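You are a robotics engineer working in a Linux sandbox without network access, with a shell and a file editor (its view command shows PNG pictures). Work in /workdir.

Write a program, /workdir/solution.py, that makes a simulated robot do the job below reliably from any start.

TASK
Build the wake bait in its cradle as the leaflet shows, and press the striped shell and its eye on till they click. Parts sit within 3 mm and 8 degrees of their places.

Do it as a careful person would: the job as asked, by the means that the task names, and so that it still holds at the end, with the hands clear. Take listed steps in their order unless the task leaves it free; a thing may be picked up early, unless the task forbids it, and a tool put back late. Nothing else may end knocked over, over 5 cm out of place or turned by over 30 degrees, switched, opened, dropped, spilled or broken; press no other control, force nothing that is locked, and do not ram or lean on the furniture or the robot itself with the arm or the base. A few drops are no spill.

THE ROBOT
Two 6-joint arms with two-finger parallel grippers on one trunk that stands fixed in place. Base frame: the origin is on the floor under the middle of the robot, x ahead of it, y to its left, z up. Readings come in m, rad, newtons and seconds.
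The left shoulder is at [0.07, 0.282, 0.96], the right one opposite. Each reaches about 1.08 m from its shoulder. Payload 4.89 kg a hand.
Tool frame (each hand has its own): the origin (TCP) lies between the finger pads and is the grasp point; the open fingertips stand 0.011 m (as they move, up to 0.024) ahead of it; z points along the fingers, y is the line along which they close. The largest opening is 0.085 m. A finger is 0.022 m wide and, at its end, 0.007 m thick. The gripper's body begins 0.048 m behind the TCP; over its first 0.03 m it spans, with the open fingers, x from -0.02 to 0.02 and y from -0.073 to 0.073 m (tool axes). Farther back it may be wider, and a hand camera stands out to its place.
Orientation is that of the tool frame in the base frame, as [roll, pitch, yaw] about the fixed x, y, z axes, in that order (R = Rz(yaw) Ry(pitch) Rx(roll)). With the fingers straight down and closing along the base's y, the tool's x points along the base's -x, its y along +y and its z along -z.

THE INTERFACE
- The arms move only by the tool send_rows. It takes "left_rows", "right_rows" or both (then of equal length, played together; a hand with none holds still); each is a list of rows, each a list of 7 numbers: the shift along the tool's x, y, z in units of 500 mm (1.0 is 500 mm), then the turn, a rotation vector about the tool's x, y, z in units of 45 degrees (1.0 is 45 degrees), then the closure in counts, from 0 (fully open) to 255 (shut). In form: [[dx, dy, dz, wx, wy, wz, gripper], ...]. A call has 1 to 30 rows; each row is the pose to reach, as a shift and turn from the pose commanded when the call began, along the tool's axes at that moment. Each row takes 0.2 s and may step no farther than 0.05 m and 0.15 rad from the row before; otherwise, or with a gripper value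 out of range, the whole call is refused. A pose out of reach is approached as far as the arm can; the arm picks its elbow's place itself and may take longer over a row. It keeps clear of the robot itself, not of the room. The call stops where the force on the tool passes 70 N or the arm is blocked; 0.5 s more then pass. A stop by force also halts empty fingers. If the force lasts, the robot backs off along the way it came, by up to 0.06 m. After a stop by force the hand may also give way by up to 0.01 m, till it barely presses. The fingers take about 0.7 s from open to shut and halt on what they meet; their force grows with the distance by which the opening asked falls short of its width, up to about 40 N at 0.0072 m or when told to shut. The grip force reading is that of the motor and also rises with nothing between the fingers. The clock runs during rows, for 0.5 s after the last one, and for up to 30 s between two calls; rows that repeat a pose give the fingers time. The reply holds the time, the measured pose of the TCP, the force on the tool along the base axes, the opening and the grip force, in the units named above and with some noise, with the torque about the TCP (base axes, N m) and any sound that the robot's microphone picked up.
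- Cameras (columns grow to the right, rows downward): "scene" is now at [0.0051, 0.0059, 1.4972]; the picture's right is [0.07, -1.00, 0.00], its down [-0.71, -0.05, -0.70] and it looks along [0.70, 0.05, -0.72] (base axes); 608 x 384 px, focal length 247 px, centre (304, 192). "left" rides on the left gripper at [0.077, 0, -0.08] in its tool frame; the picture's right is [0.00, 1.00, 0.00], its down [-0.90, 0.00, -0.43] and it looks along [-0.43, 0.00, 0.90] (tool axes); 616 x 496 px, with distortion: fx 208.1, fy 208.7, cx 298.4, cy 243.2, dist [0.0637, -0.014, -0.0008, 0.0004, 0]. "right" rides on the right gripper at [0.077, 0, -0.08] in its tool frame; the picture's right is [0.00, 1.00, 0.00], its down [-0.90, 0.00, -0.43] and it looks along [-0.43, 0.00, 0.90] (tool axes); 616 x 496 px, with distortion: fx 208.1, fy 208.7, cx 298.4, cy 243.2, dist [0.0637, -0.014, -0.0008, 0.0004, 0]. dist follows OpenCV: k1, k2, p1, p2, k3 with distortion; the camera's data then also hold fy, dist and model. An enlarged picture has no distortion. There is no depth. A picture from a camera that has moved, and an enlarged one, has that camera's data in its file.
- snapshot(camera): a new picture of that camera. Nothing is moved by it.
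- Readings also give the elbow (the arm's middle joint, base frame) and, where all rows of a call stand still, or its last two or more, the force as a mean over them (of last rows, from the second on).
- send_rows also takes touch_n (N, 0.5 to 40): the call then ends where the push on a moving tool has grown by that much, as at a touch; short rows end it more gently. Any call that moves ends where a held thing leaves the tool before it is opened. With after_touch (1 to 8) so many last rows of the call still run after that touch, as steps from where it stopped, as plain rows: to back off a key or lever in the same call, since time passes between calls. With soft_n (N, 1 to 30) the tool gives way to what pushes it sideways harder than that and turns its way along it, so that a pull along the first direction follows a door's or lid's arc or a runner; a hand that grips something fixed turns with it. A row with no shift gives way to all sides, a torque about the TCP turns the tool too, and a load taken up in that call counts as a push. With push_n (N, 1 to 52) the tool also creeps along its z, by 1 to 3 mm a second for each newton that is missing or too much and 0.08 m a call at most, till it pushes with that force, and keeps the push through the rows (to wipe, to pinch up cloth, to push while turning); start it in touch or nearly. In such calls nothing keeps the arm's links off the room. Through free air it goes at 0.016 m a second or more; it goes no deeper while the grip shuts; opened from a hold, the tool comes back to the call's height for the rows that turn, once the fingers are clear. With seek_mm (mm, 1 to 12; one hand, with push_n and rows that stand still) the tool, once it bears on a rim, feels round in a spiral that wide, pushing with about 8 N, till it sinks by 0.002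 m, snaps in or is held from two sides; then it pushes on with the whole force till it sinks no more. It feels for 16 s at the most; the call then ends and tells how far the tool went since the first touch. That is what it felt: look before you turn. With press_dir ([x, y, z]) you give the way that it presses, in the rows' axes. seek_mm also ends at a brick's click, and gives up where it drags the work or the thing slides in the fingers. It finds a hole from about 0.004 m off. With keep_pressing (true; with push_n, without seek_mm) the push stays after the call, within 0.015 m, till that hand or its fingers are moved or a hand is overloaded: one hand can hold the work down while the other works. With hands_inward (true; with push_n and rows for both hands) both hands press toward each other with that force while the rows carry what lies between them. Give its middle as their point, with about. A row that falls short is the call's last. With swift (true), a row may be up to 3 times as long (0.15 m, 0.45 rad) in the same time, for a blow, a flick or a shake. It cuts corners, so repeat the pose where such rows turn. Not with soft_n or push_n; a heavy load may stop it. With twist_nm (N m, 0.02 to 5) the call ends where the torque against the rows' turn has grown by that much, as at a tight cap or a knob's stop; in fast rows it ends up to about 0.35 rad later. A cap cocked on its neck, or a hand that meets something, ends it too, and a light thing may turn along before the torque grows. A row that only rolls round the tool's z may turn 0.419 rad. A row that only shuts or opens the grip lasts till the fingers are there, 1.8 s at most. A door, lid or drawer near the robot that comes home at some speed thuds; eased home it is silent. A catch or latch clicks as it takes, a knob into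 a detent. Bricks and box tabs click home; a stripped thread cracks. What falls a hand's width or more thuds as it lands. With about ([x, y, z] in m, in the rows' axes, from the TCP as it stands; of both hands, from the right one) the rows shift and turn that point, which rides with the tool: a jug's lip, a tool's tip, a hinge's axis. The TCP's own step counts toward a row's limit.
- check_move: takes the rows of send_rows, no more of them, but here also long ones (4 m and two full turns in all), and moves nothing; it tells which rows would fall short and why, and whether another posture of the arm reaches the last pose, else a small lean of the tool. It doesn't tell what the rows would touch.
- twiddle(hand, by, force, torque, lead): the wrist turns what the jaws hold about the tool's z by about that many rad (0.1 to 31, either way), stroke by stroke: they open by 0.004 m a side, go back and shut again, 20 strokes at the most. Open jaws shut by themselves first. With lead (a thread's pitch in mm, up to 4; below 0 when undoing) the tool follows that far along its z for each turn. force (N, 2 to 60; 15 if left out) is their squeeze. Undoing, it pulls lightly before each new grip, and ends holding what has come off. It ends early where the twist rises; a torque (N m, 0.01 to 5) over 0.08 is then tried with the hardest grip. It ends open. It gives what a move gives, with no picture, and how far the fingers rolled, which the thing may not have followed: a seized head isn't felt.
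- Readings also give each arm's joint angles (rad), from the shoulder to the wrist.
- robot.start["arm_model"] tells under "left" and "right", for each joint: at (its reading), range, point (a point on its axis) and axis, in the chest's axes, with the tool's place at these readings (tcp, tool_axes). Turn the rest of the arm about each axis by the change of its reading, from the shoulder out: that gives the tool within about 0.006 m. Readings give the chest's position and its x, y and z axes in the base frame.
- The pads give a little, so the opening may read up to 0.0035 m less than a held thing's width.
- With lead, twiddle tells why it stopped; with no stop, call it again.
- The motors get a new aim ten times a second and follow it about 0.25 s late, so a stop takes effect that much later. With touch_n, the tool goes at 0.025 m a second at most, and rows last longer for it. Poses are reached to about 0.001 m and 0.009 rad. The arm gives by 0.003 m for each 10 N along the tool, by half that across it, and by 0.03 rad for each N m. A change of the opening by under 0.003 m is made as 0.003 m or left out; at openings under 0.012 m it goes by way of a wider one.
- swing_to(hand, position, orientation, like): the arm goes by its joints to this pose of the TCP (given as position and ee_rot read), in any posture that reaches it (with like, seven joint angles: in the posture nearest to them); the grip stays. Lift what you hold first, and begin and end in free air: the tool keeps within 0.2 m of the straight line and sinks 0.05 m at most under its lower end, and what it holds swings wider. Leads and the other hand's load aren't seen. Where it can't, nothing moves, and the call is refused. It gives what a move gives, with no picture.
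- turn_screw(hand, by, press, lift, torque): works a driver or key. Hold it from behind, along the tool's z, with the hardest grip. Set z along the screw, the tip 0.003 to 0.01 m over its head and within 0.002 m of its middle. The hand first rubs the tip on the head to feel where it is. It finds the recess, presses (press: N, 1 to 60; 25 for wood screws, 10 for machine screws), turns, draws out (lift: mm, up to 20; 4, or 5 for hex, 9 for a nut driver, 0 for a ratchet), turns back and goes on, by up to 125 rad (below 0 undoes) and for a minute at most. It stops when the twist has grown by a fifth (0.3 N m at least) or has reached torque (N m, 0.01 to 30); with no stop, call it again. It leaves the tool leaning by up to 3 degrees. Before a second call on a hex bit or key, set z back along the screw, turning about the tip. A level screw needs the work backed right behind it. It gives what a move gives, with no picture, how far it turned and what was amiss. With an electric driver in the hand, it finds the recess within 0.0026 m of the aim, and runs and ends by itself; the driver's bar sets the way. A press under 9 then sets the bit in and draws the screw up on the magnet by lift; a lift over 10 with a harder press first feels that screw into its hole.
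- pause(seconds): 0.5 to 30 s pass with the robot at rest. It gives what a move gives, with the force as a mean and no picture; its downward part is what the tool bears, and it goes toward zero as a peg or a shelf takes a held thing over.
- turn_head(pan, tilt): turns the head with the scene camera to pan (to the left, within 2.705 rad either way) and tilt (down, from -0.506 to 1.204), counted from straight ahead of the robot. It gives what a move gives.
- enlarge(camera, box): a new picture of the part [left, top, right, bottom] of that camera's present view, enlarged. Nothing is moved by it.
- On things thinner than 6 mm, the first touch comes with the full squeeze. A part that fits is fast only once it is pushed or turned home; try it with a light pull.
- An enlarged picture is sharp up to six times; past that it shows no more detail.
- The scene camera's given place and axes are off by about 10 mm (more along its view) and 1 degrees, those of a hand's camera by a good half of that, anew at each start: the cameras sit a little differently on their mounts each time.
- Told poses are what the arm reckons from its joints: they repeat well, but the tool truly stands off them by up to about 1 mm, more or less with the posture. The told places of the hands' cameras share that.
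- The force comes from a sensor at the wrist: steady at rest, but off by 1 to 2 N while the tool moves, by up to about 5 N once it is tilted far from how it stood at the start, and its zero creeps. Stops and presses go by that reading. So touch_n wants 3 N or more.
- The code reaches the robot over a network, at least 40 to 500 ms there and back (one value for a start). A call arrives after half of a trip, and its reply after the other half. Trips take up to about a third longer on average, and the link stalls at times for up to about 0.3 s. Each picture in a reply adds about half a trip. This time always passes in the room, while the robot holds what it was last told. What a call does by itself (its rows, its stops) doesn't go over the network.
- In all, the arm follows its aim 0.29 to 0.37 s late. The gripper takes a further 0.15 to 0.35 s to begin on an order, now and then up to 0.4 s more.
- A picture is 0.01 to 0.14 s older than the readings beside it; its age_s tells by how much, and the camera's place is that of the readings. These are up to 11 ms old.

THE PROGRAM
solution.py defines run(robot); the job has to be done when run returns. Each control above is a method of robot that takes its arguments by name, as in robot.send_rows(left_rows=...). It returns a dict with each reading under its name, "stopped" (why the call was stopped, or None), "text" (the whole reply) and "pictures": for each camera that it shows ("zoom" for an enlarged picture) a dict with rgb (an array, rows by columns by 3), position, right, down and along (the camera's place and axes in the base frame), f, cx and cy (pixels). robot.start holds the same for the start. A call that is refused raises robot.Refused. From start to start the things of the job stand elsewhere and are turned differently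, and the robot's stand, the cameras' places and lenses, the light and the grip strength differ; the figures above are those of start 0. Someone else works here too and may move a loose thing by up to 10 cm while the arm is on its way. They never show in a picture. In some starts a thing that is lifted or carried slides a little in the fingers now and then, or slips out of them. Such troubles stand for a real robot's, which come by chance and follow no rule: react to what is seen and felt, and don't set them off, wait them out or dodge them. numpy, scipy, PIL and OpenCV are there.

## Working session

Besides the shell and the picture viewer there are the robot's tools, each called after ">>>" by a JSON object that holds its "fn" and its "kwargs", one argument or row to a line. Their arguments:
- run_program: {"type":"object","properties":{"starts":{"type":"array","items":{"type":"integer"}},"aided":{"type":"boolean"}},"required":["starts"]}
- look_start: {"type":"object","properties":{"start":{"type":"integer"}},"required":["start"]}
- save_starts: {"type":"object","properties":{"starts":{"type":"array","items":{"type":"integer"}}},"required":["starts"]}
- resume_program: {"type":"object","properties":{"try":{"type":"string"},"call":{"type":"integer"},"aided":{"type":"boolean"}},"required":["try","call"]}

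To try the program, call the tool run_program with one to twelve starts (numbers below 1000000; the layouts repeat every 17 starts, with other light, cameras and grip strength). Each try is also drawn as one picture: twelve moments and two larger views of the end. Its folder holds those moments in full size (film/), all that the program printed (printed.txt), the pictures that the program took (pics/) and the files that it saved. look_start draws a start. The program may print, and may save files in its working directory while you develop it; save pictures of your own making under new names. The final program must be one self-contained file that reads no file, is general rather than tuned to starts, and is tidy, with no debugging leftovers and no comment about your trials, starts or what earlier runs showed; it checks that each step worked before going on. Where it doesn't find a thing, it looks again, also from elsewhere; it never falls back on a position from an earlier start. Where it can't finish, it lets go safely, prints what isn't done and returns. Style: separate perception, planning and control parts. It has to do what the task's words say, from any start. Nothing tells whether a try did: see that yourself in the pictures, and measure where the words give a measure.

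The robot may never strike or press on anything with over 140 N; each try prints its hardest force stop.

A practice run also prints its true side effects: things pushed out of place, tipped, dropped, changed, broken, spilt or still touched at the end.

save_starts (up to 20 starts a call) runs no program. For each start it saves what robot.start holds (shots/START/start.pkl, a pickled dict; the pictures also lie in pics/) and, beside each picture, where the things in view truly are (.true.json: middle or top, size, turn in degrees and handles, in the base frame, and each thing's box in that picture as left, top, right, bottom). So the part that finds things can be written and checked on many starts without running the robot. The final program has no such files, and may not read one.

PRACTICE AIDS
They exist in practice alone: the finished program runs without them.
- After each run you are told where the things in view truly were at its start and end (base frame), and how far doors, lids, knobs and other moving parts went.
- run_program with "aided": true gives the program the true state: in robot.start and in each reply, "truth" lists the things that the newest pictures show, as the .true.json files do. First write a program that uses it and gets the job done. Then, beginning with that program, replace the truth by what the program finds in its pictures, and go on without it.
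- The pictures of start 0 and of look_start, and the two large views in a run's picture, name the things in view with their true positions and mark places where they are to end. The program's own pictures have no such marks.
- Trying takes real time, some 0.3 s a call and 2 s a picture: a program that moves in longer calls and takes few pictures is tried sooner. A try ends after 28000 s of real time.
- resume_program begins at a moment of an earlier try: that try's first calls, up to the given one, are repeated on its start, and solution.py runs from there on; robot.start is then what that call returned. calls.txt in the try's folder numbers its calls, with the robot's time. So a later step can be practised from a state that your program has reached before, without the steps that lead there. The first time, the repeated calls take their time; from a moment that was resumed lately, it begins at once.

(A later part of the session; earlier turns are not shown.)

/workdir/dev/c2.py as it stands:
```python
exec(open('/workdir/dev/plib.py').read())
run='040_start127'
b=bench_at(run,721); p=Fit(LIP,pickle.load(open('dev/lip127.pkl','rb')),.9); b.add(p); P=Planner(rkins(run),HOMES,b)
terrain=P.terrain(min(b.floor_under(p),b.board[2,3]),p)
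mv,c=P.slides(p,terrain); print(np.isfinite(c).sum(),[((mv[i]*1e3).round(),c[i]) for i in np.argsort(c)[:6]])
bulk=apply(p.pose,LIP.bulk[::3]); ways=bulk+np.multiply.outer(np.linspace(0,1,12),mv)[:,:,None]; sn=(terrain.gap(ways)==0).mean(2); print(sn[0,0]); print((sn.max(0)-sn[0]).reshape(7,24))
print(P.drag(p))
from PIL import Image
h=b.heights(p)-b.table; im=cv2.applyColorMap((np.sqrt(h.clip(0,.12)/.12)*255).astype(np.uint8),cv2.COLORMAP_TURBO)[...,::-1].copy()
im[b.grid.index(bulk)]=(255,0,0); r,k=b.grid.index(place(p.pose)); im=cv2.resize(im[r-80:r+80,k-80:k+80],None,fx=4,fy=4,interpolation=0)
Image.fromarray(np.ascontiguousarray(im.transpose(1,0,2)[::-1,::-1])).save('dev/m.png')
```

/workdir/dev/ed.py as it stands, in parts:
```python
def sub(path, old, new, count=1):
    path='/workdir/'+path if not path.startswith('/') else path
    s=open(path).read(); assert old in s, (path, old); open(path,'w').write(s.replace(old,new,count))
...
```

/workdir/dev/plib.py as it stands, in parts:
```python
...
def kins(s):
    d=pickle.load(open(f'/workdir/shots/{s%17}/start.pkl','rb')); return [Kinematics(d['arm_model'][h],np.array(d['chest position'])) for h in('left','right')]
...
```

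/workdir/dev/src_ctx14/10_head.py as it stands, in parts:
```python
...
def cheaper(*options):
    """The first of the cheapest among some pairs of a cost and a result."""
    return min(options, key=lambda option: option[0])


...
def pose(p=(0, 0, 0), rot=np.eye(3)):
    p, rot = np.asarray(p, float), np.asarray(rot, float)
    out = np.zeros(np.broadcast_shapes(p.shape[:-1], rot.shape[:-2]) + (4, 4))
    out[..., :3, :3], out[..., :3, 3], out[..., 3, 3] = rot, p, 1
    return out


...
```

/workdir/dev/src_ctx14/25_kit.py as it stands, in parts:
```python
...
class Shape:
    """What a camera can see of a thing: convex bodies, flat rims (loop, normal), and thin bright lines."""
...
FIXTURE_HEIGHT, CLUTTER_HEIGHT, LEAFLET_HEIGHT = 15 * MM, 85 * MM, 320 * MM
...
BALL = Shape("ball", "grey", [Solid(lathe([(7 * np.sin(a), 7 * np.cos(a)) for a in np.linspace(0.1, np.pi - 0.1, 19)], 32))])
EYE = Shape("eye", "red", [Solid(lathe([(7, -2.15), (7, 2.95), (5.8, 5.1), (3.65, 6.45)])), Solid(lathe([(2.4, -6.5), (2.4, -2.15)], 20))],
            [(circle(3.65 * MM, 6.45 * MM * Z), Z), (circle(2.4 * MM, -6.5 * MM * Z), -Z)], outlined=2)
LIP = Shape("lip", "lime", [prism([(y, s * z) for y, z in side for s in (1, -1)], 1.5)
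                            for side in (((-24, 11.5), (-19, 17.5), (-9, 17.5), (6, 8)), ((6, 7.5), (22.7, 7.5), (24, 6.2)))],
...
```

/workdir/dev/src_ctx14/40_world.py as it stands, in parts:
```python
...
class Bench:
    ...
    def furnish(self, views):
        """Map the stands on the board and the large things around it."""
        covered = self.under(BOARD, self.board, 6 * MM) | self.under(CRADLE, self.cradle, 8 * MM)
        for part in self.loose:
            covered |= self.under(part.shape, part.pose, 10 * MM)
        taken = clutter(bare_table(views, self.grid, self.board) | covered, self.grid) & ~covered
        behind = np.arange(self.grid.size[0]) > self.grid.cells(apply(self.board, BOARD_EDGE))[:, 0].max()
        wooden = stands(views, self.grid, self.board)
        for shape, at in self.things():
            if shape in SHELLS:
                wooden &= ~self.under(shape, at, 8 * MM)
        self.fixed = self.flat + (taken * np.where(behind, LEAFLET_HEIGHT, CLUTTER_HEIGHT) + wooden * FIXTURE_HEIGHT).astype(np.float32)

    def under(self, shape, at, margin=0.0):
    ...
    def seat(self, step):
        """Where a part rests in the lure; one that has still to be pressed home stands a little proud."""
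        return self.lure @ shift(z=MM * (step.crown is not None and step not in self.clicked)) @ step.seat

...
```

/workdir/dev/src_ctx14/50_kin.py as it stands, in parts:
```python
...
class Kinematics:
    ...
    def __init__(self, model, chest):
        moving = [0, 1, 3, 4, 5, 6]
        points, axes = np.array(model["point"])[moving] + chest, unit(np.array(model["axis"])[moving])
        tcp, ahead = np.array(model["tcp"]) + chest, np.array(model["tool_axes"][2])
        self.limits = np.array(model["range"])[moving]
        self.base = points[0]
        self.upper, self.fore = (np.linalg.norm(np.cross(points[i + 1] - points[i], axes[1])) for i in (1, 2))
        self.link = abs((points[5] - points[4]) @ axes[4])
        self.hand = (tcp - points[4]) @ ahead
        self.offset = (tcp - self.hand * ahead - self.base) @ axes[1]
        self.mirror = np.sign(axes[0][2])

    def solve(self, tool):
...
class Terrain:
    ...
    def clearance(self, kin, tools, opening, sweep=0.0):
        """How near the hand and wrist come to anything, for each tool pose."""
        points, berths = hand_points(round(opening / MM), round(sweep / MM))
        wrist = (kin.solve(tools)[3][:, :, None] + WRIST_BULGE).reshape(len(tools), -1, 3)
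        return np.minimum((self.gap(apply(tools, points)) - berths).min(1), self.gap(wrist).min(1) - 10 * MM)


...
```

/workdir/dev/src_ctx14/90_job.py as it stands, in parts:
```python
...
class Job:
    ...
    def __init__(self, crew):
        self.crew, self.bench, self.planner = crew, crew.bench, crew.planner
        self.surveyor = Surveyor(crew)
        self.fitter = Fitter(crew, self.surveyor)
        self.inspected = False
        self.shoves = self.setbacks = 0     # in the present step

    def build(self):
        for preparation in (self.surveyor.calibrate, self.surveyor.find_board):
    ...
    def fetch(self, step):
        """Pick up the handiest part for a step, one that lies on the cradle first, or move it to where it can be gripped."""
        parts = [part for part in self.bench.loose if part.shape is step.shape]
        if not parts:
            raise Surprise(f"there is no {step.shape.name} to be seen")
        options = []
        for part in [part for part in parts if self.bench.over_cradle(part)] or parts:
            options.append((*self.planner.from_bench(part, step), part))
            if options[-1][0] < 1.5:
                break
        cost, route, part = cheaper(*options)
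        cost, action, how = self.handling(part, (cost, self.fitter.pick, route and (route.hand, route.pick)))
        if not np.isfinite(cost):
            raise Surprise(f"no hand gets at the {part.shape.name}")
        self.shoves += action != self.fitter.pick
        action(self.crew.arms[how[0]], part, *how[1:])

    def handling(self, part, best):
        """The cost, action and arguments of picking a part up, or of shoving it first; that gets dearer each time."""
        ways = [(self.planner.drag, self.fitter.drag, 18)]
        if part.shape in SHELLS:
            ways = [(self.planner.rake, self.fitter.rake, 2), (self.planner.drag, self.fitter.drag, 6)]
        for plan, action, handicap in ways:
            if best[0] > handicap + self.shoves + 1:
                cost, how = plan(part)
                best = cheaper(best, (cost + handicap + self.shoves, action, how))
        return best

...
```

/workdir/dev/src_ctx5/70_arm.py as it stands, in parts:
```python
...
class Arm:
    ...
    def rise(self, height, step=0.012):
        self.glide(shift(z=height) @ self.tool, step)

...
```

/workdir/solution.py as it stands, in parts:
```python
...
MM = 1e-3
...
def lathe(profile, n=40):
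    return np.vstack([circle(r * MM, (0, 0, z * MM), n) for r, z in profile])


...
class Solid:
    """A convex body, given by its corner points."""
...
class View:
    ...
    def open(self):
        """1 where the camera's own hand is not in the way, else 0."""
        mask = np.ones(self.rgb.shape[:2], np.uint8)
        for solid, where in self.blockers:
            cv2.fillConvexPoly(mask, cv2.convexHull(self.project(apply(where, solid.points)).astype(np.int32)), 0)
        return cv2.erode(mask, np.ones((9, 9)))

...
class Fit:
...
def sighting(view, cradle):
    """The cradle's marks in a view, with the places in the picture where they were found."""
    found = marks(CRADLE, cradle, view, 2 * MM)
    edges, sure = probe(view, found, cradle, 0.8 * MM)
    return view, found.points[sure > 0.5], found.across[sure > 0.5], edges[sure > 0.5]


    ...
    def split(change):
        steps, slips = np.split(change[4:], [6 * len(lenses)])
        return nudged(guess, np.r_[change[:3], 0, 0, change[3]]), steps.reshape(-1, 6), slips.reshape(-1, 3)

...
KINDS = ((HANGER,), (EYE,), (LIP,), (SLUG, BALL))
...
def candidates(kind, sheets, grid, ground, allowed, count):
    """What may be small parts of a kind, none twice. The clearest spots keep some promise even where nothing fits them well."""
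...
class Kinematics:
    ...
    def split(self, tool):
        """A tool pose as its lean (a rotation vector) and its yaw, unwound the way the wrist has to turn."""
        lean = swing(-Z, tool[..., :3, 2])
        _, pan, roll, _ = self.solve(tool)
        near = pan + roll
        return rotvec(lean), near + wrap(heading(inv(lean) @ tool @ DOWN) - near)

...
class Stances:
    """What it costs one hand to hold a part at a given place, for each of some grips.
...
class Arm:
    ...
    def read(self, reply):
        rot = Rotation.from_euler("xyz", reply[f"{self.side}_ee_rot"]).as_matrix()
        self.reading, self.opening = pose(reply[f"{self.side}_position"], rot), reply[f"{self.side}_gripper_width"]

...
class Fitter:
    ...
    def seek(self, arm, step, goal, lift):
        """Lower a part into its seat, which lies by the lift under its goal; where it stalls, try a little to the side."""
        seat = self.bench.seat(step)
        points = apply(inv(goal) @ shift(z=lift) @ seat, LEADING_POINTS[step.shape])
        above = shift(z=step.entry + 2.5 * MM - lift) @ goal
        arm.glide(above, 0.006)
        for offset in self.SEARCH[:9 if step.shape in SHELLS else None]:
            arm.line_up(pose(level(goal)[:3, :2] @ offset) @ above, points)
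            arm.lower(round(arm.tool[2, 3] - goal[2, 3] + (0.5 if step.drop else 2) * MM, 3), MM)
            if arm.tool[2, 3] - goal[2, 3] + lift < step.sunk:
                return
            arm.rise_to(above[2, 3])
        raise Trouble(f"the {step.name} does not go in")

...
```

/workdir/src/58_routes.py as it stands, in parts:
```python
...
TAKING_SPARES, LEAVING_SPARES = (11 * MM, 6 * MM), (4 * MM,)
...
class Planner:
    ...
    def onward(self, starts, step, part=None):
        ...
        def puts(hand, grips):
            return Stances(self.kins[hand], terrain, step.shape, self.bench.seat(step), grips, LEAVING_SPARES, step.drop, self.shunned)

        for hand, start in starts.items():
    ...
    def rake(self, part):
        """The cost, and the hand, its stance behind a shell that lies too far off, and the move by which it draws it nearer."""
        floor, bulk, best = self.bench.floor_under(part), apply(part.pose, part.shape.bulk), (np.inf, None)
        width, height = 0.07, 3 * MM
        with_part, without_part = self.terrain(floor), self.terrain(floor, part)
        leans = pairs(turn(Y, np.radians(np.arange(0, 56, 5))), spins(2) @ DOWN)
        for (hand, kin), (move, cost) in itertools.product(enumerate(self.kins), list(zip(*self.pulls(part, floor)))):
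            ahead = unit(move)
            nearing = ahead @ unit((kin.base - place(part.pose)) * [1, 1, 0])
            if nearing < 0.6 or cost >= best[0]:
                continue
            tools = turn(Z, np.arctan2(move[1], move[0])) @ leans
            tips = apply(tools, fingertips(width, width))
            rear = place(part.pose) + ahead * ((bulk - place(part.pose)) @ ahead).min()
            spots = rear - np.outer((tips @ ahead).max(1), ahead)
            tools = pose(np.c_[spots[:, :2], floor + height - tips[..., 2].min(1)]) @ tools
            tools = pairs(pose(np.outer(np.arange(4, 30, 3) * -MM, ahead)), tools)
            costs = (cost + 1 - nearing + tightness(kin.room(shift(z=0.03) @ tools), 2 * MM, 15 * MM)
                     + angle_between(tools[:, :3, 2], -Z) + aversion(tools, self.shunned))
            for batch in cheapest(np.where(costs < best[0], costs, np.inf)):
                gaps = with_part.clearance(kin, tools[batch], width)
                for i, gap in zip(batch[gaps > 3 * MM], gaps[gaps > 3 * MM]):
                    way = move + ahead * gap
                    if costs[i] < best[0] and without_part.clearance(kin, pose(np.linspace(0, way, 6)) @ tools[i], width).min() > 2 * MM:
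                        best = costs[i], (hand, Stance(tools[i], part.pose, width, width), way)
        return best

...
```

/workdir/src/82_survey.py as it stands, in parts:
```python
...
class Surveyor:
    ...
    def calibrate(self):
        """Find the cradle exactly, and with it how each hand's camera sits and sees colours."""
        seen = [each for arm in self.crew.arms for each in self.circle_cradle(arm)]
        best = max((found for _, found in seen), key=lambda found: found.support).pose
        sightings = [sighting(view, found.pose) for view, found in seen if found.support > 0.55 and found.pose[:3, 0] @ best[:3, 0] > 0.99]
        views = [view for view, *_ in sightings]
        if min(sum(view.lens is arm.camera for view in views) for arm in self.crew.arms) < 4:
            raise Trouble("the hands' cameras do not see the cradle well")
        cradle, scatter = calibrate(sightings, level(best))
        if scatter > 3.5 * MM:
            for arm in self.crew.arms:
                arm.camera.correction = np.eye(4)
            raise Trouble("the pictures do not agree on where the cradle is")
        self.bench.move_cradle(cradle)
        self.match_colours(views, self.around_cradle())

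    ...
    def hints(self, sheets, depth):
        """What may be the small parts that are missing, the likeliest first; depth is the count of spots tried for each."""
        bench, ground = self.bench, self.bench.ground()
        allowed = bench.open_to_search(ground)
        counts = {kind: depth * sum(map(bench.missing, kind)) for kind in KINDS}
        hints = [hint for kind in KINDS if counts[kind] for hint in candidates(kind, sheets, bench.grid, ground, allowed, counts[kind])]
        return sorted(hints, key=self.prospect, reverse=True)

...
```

```bash
cd /workdir; awk -F'[][]' '{split($2,a," "); if (a[1]>=482 && a[1]<=640) print}' runs/040_start129/trace.txt | grep -v "  close\|hints" | cut -c1-230 | head -70; grep -h -A9 "\] drag\|\] rake" runs/03*/trace.txt | grep "\] drag\|\] rake\|truth\|!!" | cut -c1-170 | tail -60
```

```text
[ 482   201]    missing [] rss 345
[ 482   201]    plan from_bench pocketed shell@[808. 102. 767.] (8.85 route[L pick(lean 0/13 yaw 91 w50 o62) put(lean 0/14 yaw 94 w50 o55)])
[ 482   202]    plan rake pocketed shell@[808. 102. 767.] (inf None)
[ 482   207]    plan drag pocketed shell@[808. 102. 767.] (2.26 (0 (lean 39/0 yaw 91 w35 o40) [22.  2.  0.]))
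[ 482   207] drag left pocketed shell@[808. 102. 767.] (lean 39/0 yaw 91 w35 o40) [22.  2.  0.]
[ 483   207]    jaws 40.0 -> 40.4
[ 485   207]    fit approach pocketed shell 0.98 moved [-0.27 -0.36 -0.4 ] 
[ 487   207]    jaws 35.0 -> 35.2
[ 488   207]    touched [ 0.39 -0.44  5.22]
[ 491   207] find_again pocketed shell@[830. 103. 767.]
[ 498   208]    fit confirm pocketed shell 0.99 moved [-0.4  0.1  0.3] rpy [-0.9 -0.   0. ] 
[ 498   208]    truth shell [0.829, 0.103, 0.758] y-88.0 t1 stale False
[ 498   208]    plan from_bench pocketed shell@[830. 104. 767.] (2.28 route[L pick(lean 29/0 yaw 91 w53 o64) put(lean 29/0 yaw 94 w53 o57)])
[ 498   208] pick left pocketed shell@[830. 104. 767.] (lean 29/0 yaw 91 w53 o64)
[ 499   208]    jaws 63.6 -> 64.3
[ 501   208]    fit approach pocketed shell 0.99 moved [-0.19 -0.27 -0.28] 
[ 504   209]    jaws 45.0 -> 52.8
[ 506   209]    in hand pocketed shell 0.98 [21.7  0.4 24.6] rpy [179.8 -30.1   0.3] change [-0.35  0.36  0.08] [-0.2 -0.1  0.2] TRUE e9.6 t1
[ 506   209]    plan from_hand 0 route[L put(lean 30/0 yaw 94 w53 o57)]
[ 506   209] insert left <pocketed shell> (lean 30/0 yaw 94 w53 o57)
[ 508   210]    in hand pocketed shell 0.98 [21.7  0.4 24.7] rpy [179.8 -30.1   0.3] change [-0.05  0.02  0.04] [0. 0. 0.] TRUE e9.0 t0
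[ 509   210]    fit refit_base cradle 1.00 moved [ 0.  -0.4 -0.1] rpy [-0.1  0.   0.1] 
[ 516   210]    lower touch True F [-0.1, -0.2, 1.9] part-seat [0.09 0.42 0.37]
[ 517   210]    jaws 56.6 -> 56.8
[ 519   210]    fit sits pocketed shell 0.99 moved [0.  0.5 1. ] rpy [ 0.9 -0.   0.2] 
[ 519   210] BUILT pocketed shell
[ 519   211]    plan from_bench hanger@[954. 117. 758.] (1.10 route[L pick(lean -9/0 yaw -45 w10 o21) put(lean -10/0 yaw -55 w10 o14)])
[ 519   211] pick left hanger@[954. 117. 758.] (lean -9/0 yaw -45 w10 o21)
[ 520   211]    jaws 21.0 -> 20.8
[ 523   211]    fit approach hanger 0.89 moved [ 0.83 -0.51  0.1 ] TRUE e0.6 t0
[ 526   211]    jaws 4.5 -> 10.0
[ 528   211]    in hand hanger 0.99 [ 3.4  0.2 25.7] rpy [-174.8    7.5   30.1] change [-0.1   0.24 -0.15] [ 0.7 -0.9 -0.3] TRUE e0.5 t1
[ 528   212]    plan from_hand 0 route[L put(lean -9/1 yaw -56 w10 o14)]
[ 528   212] insert left <nose hanger> (lean -9/1 yaw -56 w10 o14)
[ 530   212]    in hand hanger 0.99 [ 3.4  0.2 25.7] rpy [-175.     7.5   29.1] change [ 0.04 -0.01 -0.06] [-0.1 -0.1 -0.9] TRUE e0.9 t1
[ 531   212]    fit refit_base pocketed shell 0.92 moved [-0.7 -0.5  0.7] rpy [ 1.8  0.  -0. ] 
[ 536   212]    lower touch False F [0.6, -0.1, 0.8] part-seat [ 0.29 -0.05  2.25]
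[ 537   212]    jaws 14.0 -> 14.0
[ 539   212]    fit sits hanger 0.88 moved [-0.7 -0.6 -0.7] rpy [ 0.3 -1.5 -1.1] TRUE e1.0 t2
[ 539   212] BUILT nose hanger
[ 539   213]    plan from_bench hanger@[ 858. -158.  758.] (0.21 route[R pick(lean 0/0 yaw -88 w10 o21) put(lean 1/0 yaw -175 w10 o14)])
[ 539   213] pick right hanger@[ 858. -158.  758.] (lean 0/0 yaw -88 w10 o21)
[ 540   213]    jaws 21.0 -> 20.8
[ 543   213]    fit approach hanger 0.95 moved [-0.2  -0.44  0.31] TRUE e0.7 t0
[ 546   213]    jaws 4.5 -> 10.0
[ 548   214]    in hand hanger 0.97 [-0.7 -0.  27.1] rpy [-179.7    0.2  179.2] change [-0.03 -0.03  0.08] [-0.3 -0.2 -0.8] TRUE e0.4 t0
[ 548   214]    plan from_hand 1 route[R put(lean 1/0 yaw -176 w10 o14)]
[ 548   214] insert right <front belly hanger> (lean 1/0 yaw -176 w10 o14)
[ 551   214]    in hand hanger 0.96 [-0.6 -0.1 27. ] rpy [-179.7    0.1 -179.7] change [ 0.09 -0.04 -0.06] [0.1 0.1 1.1] TRUE e0.8 t2
[ 552   214]    fit refit_base pocketed shell 0.99 moved [-0.3 -0.8  0.4] rpy [ 1.2  0.1 -0.1] 
[ 555   214]    lower touch False F [-0.8, 0.7, 0.6] part-seat [-0.1  -0.06 -0.25]
[ 556   214]    jaws 14.0 -> 13.6
[ 558   214]    fit sits hanger 0.97 moved [-0.  -0.  -0.2] rpy [-0.   1.1  1.2] TRUE e1.3 t2
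[ 558   214] BUILT front belly hanger
[ 558   215]    plan from_bench hanger@[847.  10. 754.] (4.00 route[L pick(lean 0/0 yaw -106 w2 o13) HANDOVER])
[ 558   216]    plan from_bench hanger@[632. -86. 758.] (0.18 route[R pick(lean 0/0 yaw 134 w10 o21) put(lean 1/0 yaw -175 w10 o14)])
[ 558   216] pick right hanger@[632. -86. 758.] (lean 0/0 yaw 134 w10 o21)
[ 559   216]    jaws 21.0 -> 20.8
[ 561   216]    fit approach hanger 0.92 moved [-0.91  0.98 -0.02] TRUE e1.7 t0
[ 564   216]    jaws 4.5 -> 10.0
[ 566   217]    in hand hanger 0.98 [ 0.1 -0.1 26. ] rpy [ 179.     0.1 -179.7] change [-0.06 -0.09 -0.33] [ 1.  -0.1  0.3] TRUE e1.9 t1
[ 566   217]    plan from_hand 1 route[R put(lean 1/0 yaw -175 w10 o14)]
[ 566   217] insert right <rear belly hanger> (lean 1/0 yaw -175 w10 o14)
[ 567   217] DROP rear belly hanger 1 9 [687.4 -16.7 827.4] rpy [179.4  -1.  -14.4]
[ 567   217] !! insert Slip a part slipped out of the right hand
[ 567   217] write_off right
[ 567   217] find_again hanger@[688. -17. 774.]
[ 574   218]    fit confirm hanger 0.04 moved [ 0.2  0.  -0.1] rpy [ 0.1 -0.   0.7] false
[ 574   219]    truth hanger [0.699, 0.118, 0.782] y-175.0 t2 | hanger [0.847, -0.002, 0.754] y-110.0 t90 | hanger [0.674, -0.055, 0.762] y74.0 t90 stale True
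[ 574   219] take_stock
[ 513   124] drag left striped shell@[628.  50. 747.] (lean 0/0 yaw 92 w35 o40) [   1. -135.    0.]
[1226   538] drag right lip@[883. -32. 751.] (lean 10/0 yaw -179 w0 o40) [ 19. -11.   0.]
[1444   745] drag right lip@[901. -43. 751.] (lean -9/0 yaw -10 w0 o40) [ 17. -29.   0.]
[1624   945] drag right lip@[918. -72. 751.] (lean 10/0 yaw 136 w0 o40) [  1. -50.   0.]
[1842  1147] drag right lip@[ 919. -121.  751.] (lean 10/0 yaw 102 w0 o40) [ 17. -29.   0.]
[ 670   243] drag left slug@[640.  69. 749.] (lean 0/0 yaw -89 w0 o40) [-12.   7.   0.]
[ 419   136] rake right striped shell@[915. -62. 748.] (lean -24/0 yaw 15 w70 o70) [-52. -14.   0.]
[ 402    98] rake right striped shell@[1033. -141.  749.] (lean 39/0 yaw 172 w70 o70) [-54.   7.   0.]
[ 419   101] rake right striped shell@[ 987. -134.  748.] (lean 29/0 yaw 170 w70 o70) [-23.   4.   0.]
[ 434   103] rake right striped shell@[ 969. -130.  748.] (lean -24/0 yaw -12 w70 o70) [-24.   5.   0.]
[ 432   165] drag left slug@[756.  81. 775.] (lean 39/0 yaw -165 w0 o40) [-19.  11.   0.]
[ 784   208] rake right striped shell@[941. -86. 749.] (lean -19/0 yaw -2 w70 o70) [-54.   2.   0.]
[ 279    98] drag right hanger@[ 825. -270.  746.] (lean 19/0 yaw 103 w0 o40) [-135.   -1.    0.]
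[ 360   139] drag right hanger@[ 828. -268.  746.] (lean -19/0 yaw -76 w0 o40) [-135.   -1.    0.]
[ 435   180] drag right hanger@[ 830. -266.  746.] (lean 39/0 yaw 104 w0 o40) [131. -34.   0.]
[ 530   134] rake right striped shell@[940. -35. 749.] (lean 25/0 yaw 177 w70 o70) [-54.   2.   0.]
[ 547   137] rake right striped shell@[893. -35. 749.] (lean -19/0 yaw 30 w70 o70) [-22. -13.   0.]
[ 384    86] rake right striped shell@[1033. -142.  749.] (lean 40/0 yaw 172 w70 o70) [-54.   7.   0.]
[ 401    88] rake right striped shell@[ 986. -137.  749.] (lean 29/0 yaw 170 w70 o70) [-23.   4.   0.]
[ 416    91] rake right striped shell@[ 968. -132.  749.] (lean -30/0 yaw -28 w70 o70) [-48.  26.   0.]
[ 522   168] rake right striped shell@[958. -95. 748.] (lean -24/0 yaw 15 w70 o70) [-25.  -7.   0.]
[ 538   171] rake right striped shell@[942. -98. 748.] (lean 19/0 yaw 178 w70 o70) [-34.   1.   0.]
[ 561   163] rake right striped shell@[882.  50. 750.] (lean 40/0 yaw -108 w70 o70) [ -8. -24.   0.]
[ 578   166] rake left striped shell@[882.  47. 749.] (lean 25/0 yaw 115 w70 o70) [-11.  22.   0.]
[ 594   167] rake right striped shell@[883.  61. 748.] (lean 40/0 yaw -101 w70 o70) [ -5. -24.   0.]
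[ 611   170] rake right striped shell@[882.  61. 749.] (lean 40/0 yaw -101 w70 o70) [ -5. -24.   0.]
[ 626   172] rake right striped shell@[882.  61. 749.] (lean 40/0 yaw -101 w70 o70) [ -5. -24.   0.]
[ 641   174] rake right striped shell@[883.  61. 749.] (lean 40/0 yaw -101 w70 o70) [ -5. -24.   0.]
[ 656   177] rake right striped shell@[882.  61. 749.] (lean 40/0 yaw -101 w70 o70) [ -5. -24.   0.]
[ 671   179] rake right striped shell@[882.  61. 749.] (lean 40/0 yaw -101 w70 o70) [ -5. -24.   0.]
[ 686   181] rake right striped shell@[882.  61. 749.] (lean 39/0 yaw -101 w70 o70) [ -5. -24.   0.]
[ 701   184] rake right striped shell@[882.  61. 749.] (lean 40/0 yaw -101 w70 o70) [ -5. -24.   0.]
[ 716   186] rake right striped shell@[882.  61. 749.] (lean 40/0 yaw -101 w70 o70) [ -5. -24.   0.]
[ 731   188] rake right striped shell@[882.  61. 749.] (lean 40/0 yaw -101 w70 o70) [ -5. -24.   0.]
[ 746   191] rake right striped shell@[882.  60. 749.] (lean 40/0 yaw -101 w70 o70) [ -5. -24.   0.]
[ 761   193] rake right striped shell@[882.  61. 749.] (lean 40/0 yaw -101 w70 o70) [ -5. -24.   0.]
[ 776   196] rake right striped shell@[882.  61. 749.] (lean 40/0 yaw -101 w70 o70) [ -5. -24.   0.]
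[ 791   199] rake right striped shell@[882.  61. 749.] (lean 40/0 yaw -101 w70 o70) [ -5. -24.   0.]
[ 806   201] rake right striped shell@[882.  61. 749.] (lean 40/0 yaw -101 w70 o70) [ -5. -24.   0.]
[ 821   203] rake right striped shell@[883.  61. 749.] (lean 40/0 yaw -101 w70 o70) [ -5. -24.   0.]
[ 836   206] rake right striped shell@[882.  61. 749.] (lean 40/0 yaw -101 w70 o70) [ -5. -24.   0.]
[ 851   209] rake right striped shell@[882.  61. 749.] (lean 40/0 yaw -101 w70 o70) [ -5. -24.   0.]
[ 866   211] rake right striped shell@[882.  61. 749.] (lean 40/0 yaw -101 w70 o70) [ -5. -24.   0.]
[ 881   213] rake right striped shell@[882.  61. 749.] (lean 40/0 yaw -101 w70 o70) [ -5. -24.   0.]
[ 896   216] rake right striped shell@[883.  61. 749.] (lean 40/0 yaw -101 w70 o70) [ -5. -24.   0.]
[ 911   218] rake right striped shell@[882.  61. 749.] (lean 39/0 yaw -101 w70 o70) [ -5. -24.   0.]
[ 926   221] rake right striped shell@[882.  61. 749.] (lean 40/0 yaw -101 w70 o70) [ -5. -24.   0.]
[ 941   223] rake right striped shell@[882.  61. 749.] (lean 40/0 yaw -101 w70 o70) [ -5. -24.   0.]
[ 956   225] rake right striped shell@[882.  61. 749.] (lean 40/0 yaw -101 w70 o70) [ -5. -24.   0.]
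[ 971   228] rake right striped shell@[882.  61. 749.] (lean 40/0 yaw -101 w70 o70) [ -5. -24.   0.]
[ 420   110] rake right striped shell@[942. -34. 749.] (lean 24/0 yaw 177 w70 o70) [-24.   1.   0.]
[ 437   113] rake right striped shell@[924. -34. 749.] (lean -24/0 yaw -13 w70 o70) [-43.  11.   0.]
[ 470   134] rake left striped shell@[940.  15. 749.] (lean 29/0 yaw 177 w70 o70) [-55.   2.   0.]
[ 390   100] rake right striped shell@[917. -62. 749.] (lean -25/0 yaw 15 w70 o70) [-54. -15.   0.]
```

```bash
cd /workdir; python3 - <<'E'
exec(open('dev/ed.py').read())
sub('src/90_job.py','''        self.shoves = self.setbacks = 0     # in the present step
''','''        self.shoves = self.setbacks = 0     # in the present step
        self.fumbles = 0                    # picks that have failed in a row
''')
sub('src/90_job.py','''        self.shoves += action != self.fitter.pick
        action(self.crew.arms[how[0]], part, *how[1:])
''','''        picking = action == self.fitter.pick
        self.shoves, self.fumbles = self.shoves + (not picking), (self.fumbles + 1) * picking
        action(self.crew.arms[how[0]], part, *how[1:])
        self.fumbles = 0
''')
sub('src/90_job.py','''        """The cost, action and arguments of picking a part up, or of shoving it first; that gets dearer each time."""
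''','''        """The cost, action and arguments of picking a part up, or of shoving it first.

        A shove gets dearer each time, and cheaper with each pick that fails.
        """
''')
sub('src/90_job.py','''            if best[0] > handicap + self.shoves + 1:
                cost, how = plan(part)
                best = cheaper(best, (cost + handicap + self.shoves, action, how))
''','''            extra = handicap / (1 + self.fumbles) + self.shoves
            if best[0] > extra + 1:
                cost, how = plan(part)
                best = cheaper(best, (cost + extra, action, how))
''')
sub('src/82_survey.py','''        sightings = [sighting(view, found.pose) for view, found in seen if found.support > 0.55 and found.pose[:3, 0] @ best[:3, 0] > 0.99]
''','''        sightings = [sighting(view, found.pose) for view, found in seen
                     if found.support > 0.55 and found.pose[:3, 0] @ best[:3, 0] > 0.99]
''')
E
cat src/10_head.py src/15_solid.py; awk 'length>134{print FILENAME": "FNR": "length}' src/*.py; ls dev/resume.txt; python3 dev/build.py; python3 -c "
import ast,sys
src=open('/workdir/solution.py').read(); t=ast.parse(src); print(len(src.splitlines()))
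names={}
for n in ast.walk(t):
    if isinstance(n,ast.Name): names[n.id]=names.get(n.id,0)+isinstance(n.ctx,ast.Load)
    if isinstance(n,ast.Attribute): names[n.attr]=names.get(n.attr,0)+isinstance(n.ctx,ast.Load)
for n in ast.walk(t):
    if isinstance(n,(ast.FunctionDef,ast.ClassDef)) and not names.get(n.name) and not n.name.startswith('__'): print('unused',n.name)
    if isinstance(n,(ast.Import,ast.ImportFrom)):
        for a in n.names:
            if not names.get((a.asname or a.name).split('.')[0]): print('unused import',a.name)
print([k for k,v in names.items() if not v])
exec(compile(src,'s','exec'),{})
"
```

```text
"""Build the wake bait in its cradle, in the order of the leaflet.

The file has five parts: geometry and the kit's measures, perception, planning, control, and the job.
Lengths are in metres; a pose is a 4x4 matrix in the base frame unless its name says otherwise.
"""
import collections
import contextlib
import functools
import itertools
from dataclasses import dataclass, replace

import cv2
import numpy as np
from scipy import ndimage
from scipy.linalg import block_diag
from scipy.optimize import least_squares
from scipy.spatial import ConvexHull, cKDTree
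from scipy.spatial.transform import Rotation

# ======================================================================================
# Geometry
# ======================================================================================

MM = 1e-3
X, Y, Z = np.eye(3)


class Trouble(Exception):
    """A step did not work."""


class Surprise(Trouble):
    """The bench is not as it was last seen."""


def cheaper(*options):
    """The first of the cheapest among some pairs of a cost and a result."""
    return min(options, key=lambda option: option[0])


def unit(v):
    v = np.asarray(v, float)
    return v / np.maximum(np.linalg.norm(v, axis=-1, keepdims=True), 1e-12)


def pose(p=(0, 0, 0), rot=np.eye(3)):
    p, rot = np.asarray(p, float), np.asarray(rot, float)
    out = np.zeros(np.broadcast_shapes(p.shape[:-1], rot.shape[:-2]) + (4, 4))
    out[..., :3, :3], out[..., :3, 3], out[..., 3, 3] = rot, p, 1
    return out


def shift(x=0.0, y=0.0, z=0.0):
    return pose([x, y, z])


def turn(axis, angle=1.0):
    vec = np.asarray(angle, float)[..., None] * np.asarray(axis, float)
    return pose(rot=Rotation.from_rotvec(vec.reshape(-1, 3)).as_matrix().reshape(vec.shape + (3,)))


def inv(t):
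    return np.linalg.inv(t)


def place(t):
    return t[..., :3, 3]


def apply(t, points):
    return np.asarray(points) @ np.swapaxes(t[..., :3, :3], -1, -2) + (place(t) if t.ndim == 2 else place(t)[..., None, :])


def rotvec(t):
    return Rotation.from_matrix(t[..., :3, :3]).as_rotvec()


def heading(t):
    return np.arctan2(t[..., 1, 0], t[..., 0, 0])


def level(t):
    """The pose with its tilt taken out."""
    return pose(place(t), turn(Z, heading(t))[:3, :3])


def distance(a, b):
    return np.linalg.norm(place(a) - place(b), axis=-1)


def angle_between(a, b):
    return np.arccos(np.clip((unit(a) * unit(b)).sum(-1), -1, 1))


def swing(a, b):
    """The least turn that takes direction a to direction b."""
    return turn(unit(np.cross(a, b)), angle_between(a, b))


def nudged(t, step):
    """The pose shifted by step[:3] and turned about its own origin by step[3:], along the outer axes."""
    return pose(place(t) + step[:3], (turn(step[3:]) @ t)[:3, :3])


def slanted(azimuth, angle):
    """The direction that lies at an angle from straight up, toward an azimuth."""
    return np.array([np.sin(angle) * np.cos(azimuth), np.sin(angle) * np.sin(azimuth), np.cos(angle)])


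def wrap(angle):
    return (angle + np.pi) % (2 * np.pi) - np.pi


def circle(radius, centre=(0, 0, 0), n=40):
    a = np.arange(n) * 2 * np.pi / n
    return np.c_[radius * np.cos(a), radius * np.sin(a), 0 * a] + centre


def tilts(rings):
    """No turn, then rings of turns about level axes, each ring given as (angle, count)."""
    return turn(np.vstack([0 * X, *(circle(angle, n=count) for angle, count in rings)]))


def spins(count):
    return turn(Z, np.arange(count) * 2 * np.pi / count)


def pairs(first, second):
    """Every product of a pose from the first stack and one from the second."""
    return (first[:, None] @ second[None]).reshape(-1, 4, 4)


def lathe(profile, n=40):
    return np.vstack([circle(r * MM, (0, 0, z * MM), n) for r, z in profile])


def corners(xs, ys, zs):
    return np.array(list(itertools.product(xs, ys, zs)), float)


def rectangle(half_length, half_width):
    return corners((-half_length, half_length), (-half_width, half_width), (0,))[[0, 2, 3, 1]]


def trace(loop, step):
    """Evenly spaced points along a closed polygon, with their directions."""
    sides = np.roll(loop, -1, 0) - loop
    ends = np.cumsum(np.linalg.norm(sides, axis=1))
    count = max(8, int(ends[-1] / step))
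    s = (np.arange(count) + 0.5) * ends[-1] / count
    i = np.searchsorted(ends, s)
    along = unit(sides[i])
    return loop[i] + sides[i] - along * (ends[i] - s)[:, None], along


class Solid:
    """A convex body, given by its corner points."""

    def __init__(self, points):
        hull = ConvexHull(points)
        self.points = points[hull.vertices]
        self.planes = np.unique(hull.equations.round(6), axis=0)
        self.middle = self.points.mean(0)

    def silhouette(self, viewpoint):
        """The corner points on its outline, anticlockwise as seen from the viewpoint."""
        back = unit(viewpoint - self.middle)
        u = unit(np.cross(back, np.eye(3)[np.argmin(abs(back))]))
        rays = viewpoint - self.points
        flat = np.c_[rays @ u, rays @ np.cross(back, u)] / (rays @ back)[:, None]
        return self.points[cv2.convexHull(flat.astype(np.float32) * 1000, returnPoints=False)[:, 0]]

    def hides(self, points, viewpoint, margin=0.0):
        """Which points have this body, grown by the margin, between them and the viewpoint."""
        normals = self.planes[:, :3]
        start = points @ normals.T + self.planes[:, 3] - margin
        rate = (viewpoint - points) @ normals.T
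        crossing = -start / np.where(abs(rate) < 1e-12, 1e-12, rate)
        enter = np.where(rate < 0, crossing, 0).max(1).clip(0)
        leave = np.where(rate >= 0, crossing, 1).min(1)
        return enter < leave

    def roof(self, at, grid):
        """The cells under this body at a pose, and the height of its top over each."""
        rows, columns = np.nonzero(grid.footprint(apply(at, self.points)))
        planes = self.planes @ inv(at)
        planes = planes[planes[:, 2] > 0.05]
        flat = grid.corner + grid.cell * np.c_[columns, rows]
        return (rows, columns), (-(flat @ planes[:, :2].T + planes[:, 3]) / planes[:, 2]).min(1)


def box(xs, ys, zs):
    """A block from its bounds in millimetres."""
    return Solid(corners(xs, ys, zs) * MM)


class Grid:
    """Square cells over the bench. An image on it has x along its columns and y along its rows."""

    def __init__(self, centre, half, cell):
        self.corner, self.cell = np.asarray(centre[:2]) - half, cell
        self.size = tuple(int(n) + 1 for n in np.broadcast_to(2 * np.asarray(half) / cell, 2).round())

    def cells(self, points):
        return (points[..., :2] - self.corner) / self.cell

    def index(self, points):
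        cells = self.cells(points).round().astype(int).clip(0, np.array(self.size) - 1)
        return cells[..., 1], cells[..., 0]

    def point(self, column, row, height):
        return np.r_[self.corner + self.cell * np.array([column, row]), height]

    def around(self, mask):
        """The part of the grid that holds some cells; the whole grid if there are none."""
        column, row, *size = cv2.boundingRect(mask.astype(np.uint8))
        half = (np.array(size) - 1) * self.cell / 2
        return Grid(self.point(column, row, 0)[:2] + half, half, self.cell) if min(size) > 1 else self

    def disc(self, radius):
        n = np.arange(-int(radius / self.cell + 0.01), int(radius / self.cell + 0.01) + 1)
        return (np.hypot(n, n[:, None]) <= radius / self.cell + 0.3).astype(np.uint8)

    def footprint(self, points, margin=0.0):
        """The cells under the convex hull of some points."""
        mask = np.zeros(self.size[::-1], np.uint8)
        hull = cv2.convexHull(self.cells(points).astype(np.float32))
        cv2.fillConvexPoly(mask, (hull * 16).round().astype(np.int32), 1, shift=4)
        return cv2.dilate(mask, self.disc(margin)) > 0


src/25_kit.py: 84: 139
src/40_world.py: 45: 136
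src/58_routes.py: 128: 135
src/58_routes.py: 261: 137
src/82_survey.py: 155: 136
2709
unused run
['_', 'mirror']ls: cannot access 'dev/resume.txt': No such file or directory
```

```bash
cd /workdir; python3 - <<'E'
exec(open('dev/ed.py').read())
sub('src/50_kin.py','''        self.mirror = np.sign(axes[0][2])
''','')
sub('src/25_kit.py','''EYE = Shape("eye", "red", [Solid(lathe([(7, -2.15), (7, 2.95), (5.8, 5.1), (3.65, 6.45)])), Solid(lathe([(2.4, -6.5), (2.4, -2.15)], 20))],
''','''EYE = Shape("eye", "red",
            [Solid(lathe([(7, -2.15), (7, 2.95), (5.8, 5.1), (3.65, 6.45)])), Solid(lathe([(2.4, -6.5), (2.4, -2.15)], 20))],
''')
sub('src/40_world.py','''        self.fixed = self.flat + (taken * np.where(behind, LEAFLET_HEIGHT, CLUTTER_HEIGHT) + wooden * FIXTURE_HEIGHT).astype(np.float32)
''','''        rise = taken * np.where(behind, LEAFLET_HEIGHT, CLUTTER_HEIGHT) + wooden * FIXTURE_HEIGHT
        self.fixed = self.flat + rise.astype(np.float32)
''')
sub('src/58_routes.py','''            return Stances(self.kins[hand], terrain, step.shape, self.bench.seat(step), grips, LEAVING_SPARES, step.drop, self.shunned)
''','''            seat = self.bench.seat(step)
            return Stances(self.kins[hand], terrain, step.shape, seat, grips, LEAVING_SPARES, step.drop, self.shunned)
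''')
sub('src/58_routes.py','''                    if costs[i] < best[0] and without_part.clearance(kin, pose(np.linspace(0, way, 6)) @ tools[i], width).min() > 2 * MM:
''','''                    stroke = pose(np.linspace(0, way, 6)) @ tools[i]
                    if costs[i] < best[0] and without_part.clearance(kin, stroke, width).min() > 2 * MM:
''')
sub('src/82_survey.py','''        hints = [hint for kind in KINDS if counts[kind] for hint in candidates(kind, sheets, bench.grid, ground, allowed, counts[kind])]
''','''        hints = [hint for kind, count in counts.items() if count
                 for hint in candidates(kind, sheets, bench.grid, ground, allowed, count)]
''')
E
grep -n mirror src/*.py; python3 dev/build.py; python3 -c "exec(open('/workdir/solution.py').read())"; python3 dev/c2.py | tail -2; df -h /workdir | tail -1
```

```text
       [-0.92, -0.12, -0.38,  0.76],
       [ 0.  ,  0.  ,  0.  ,  1.  ]]), width=0.0, opening=0.04), array([ 0.03, -0.01,  0.  ])))
/dev/vda        252G   17G   65G  21% /
```

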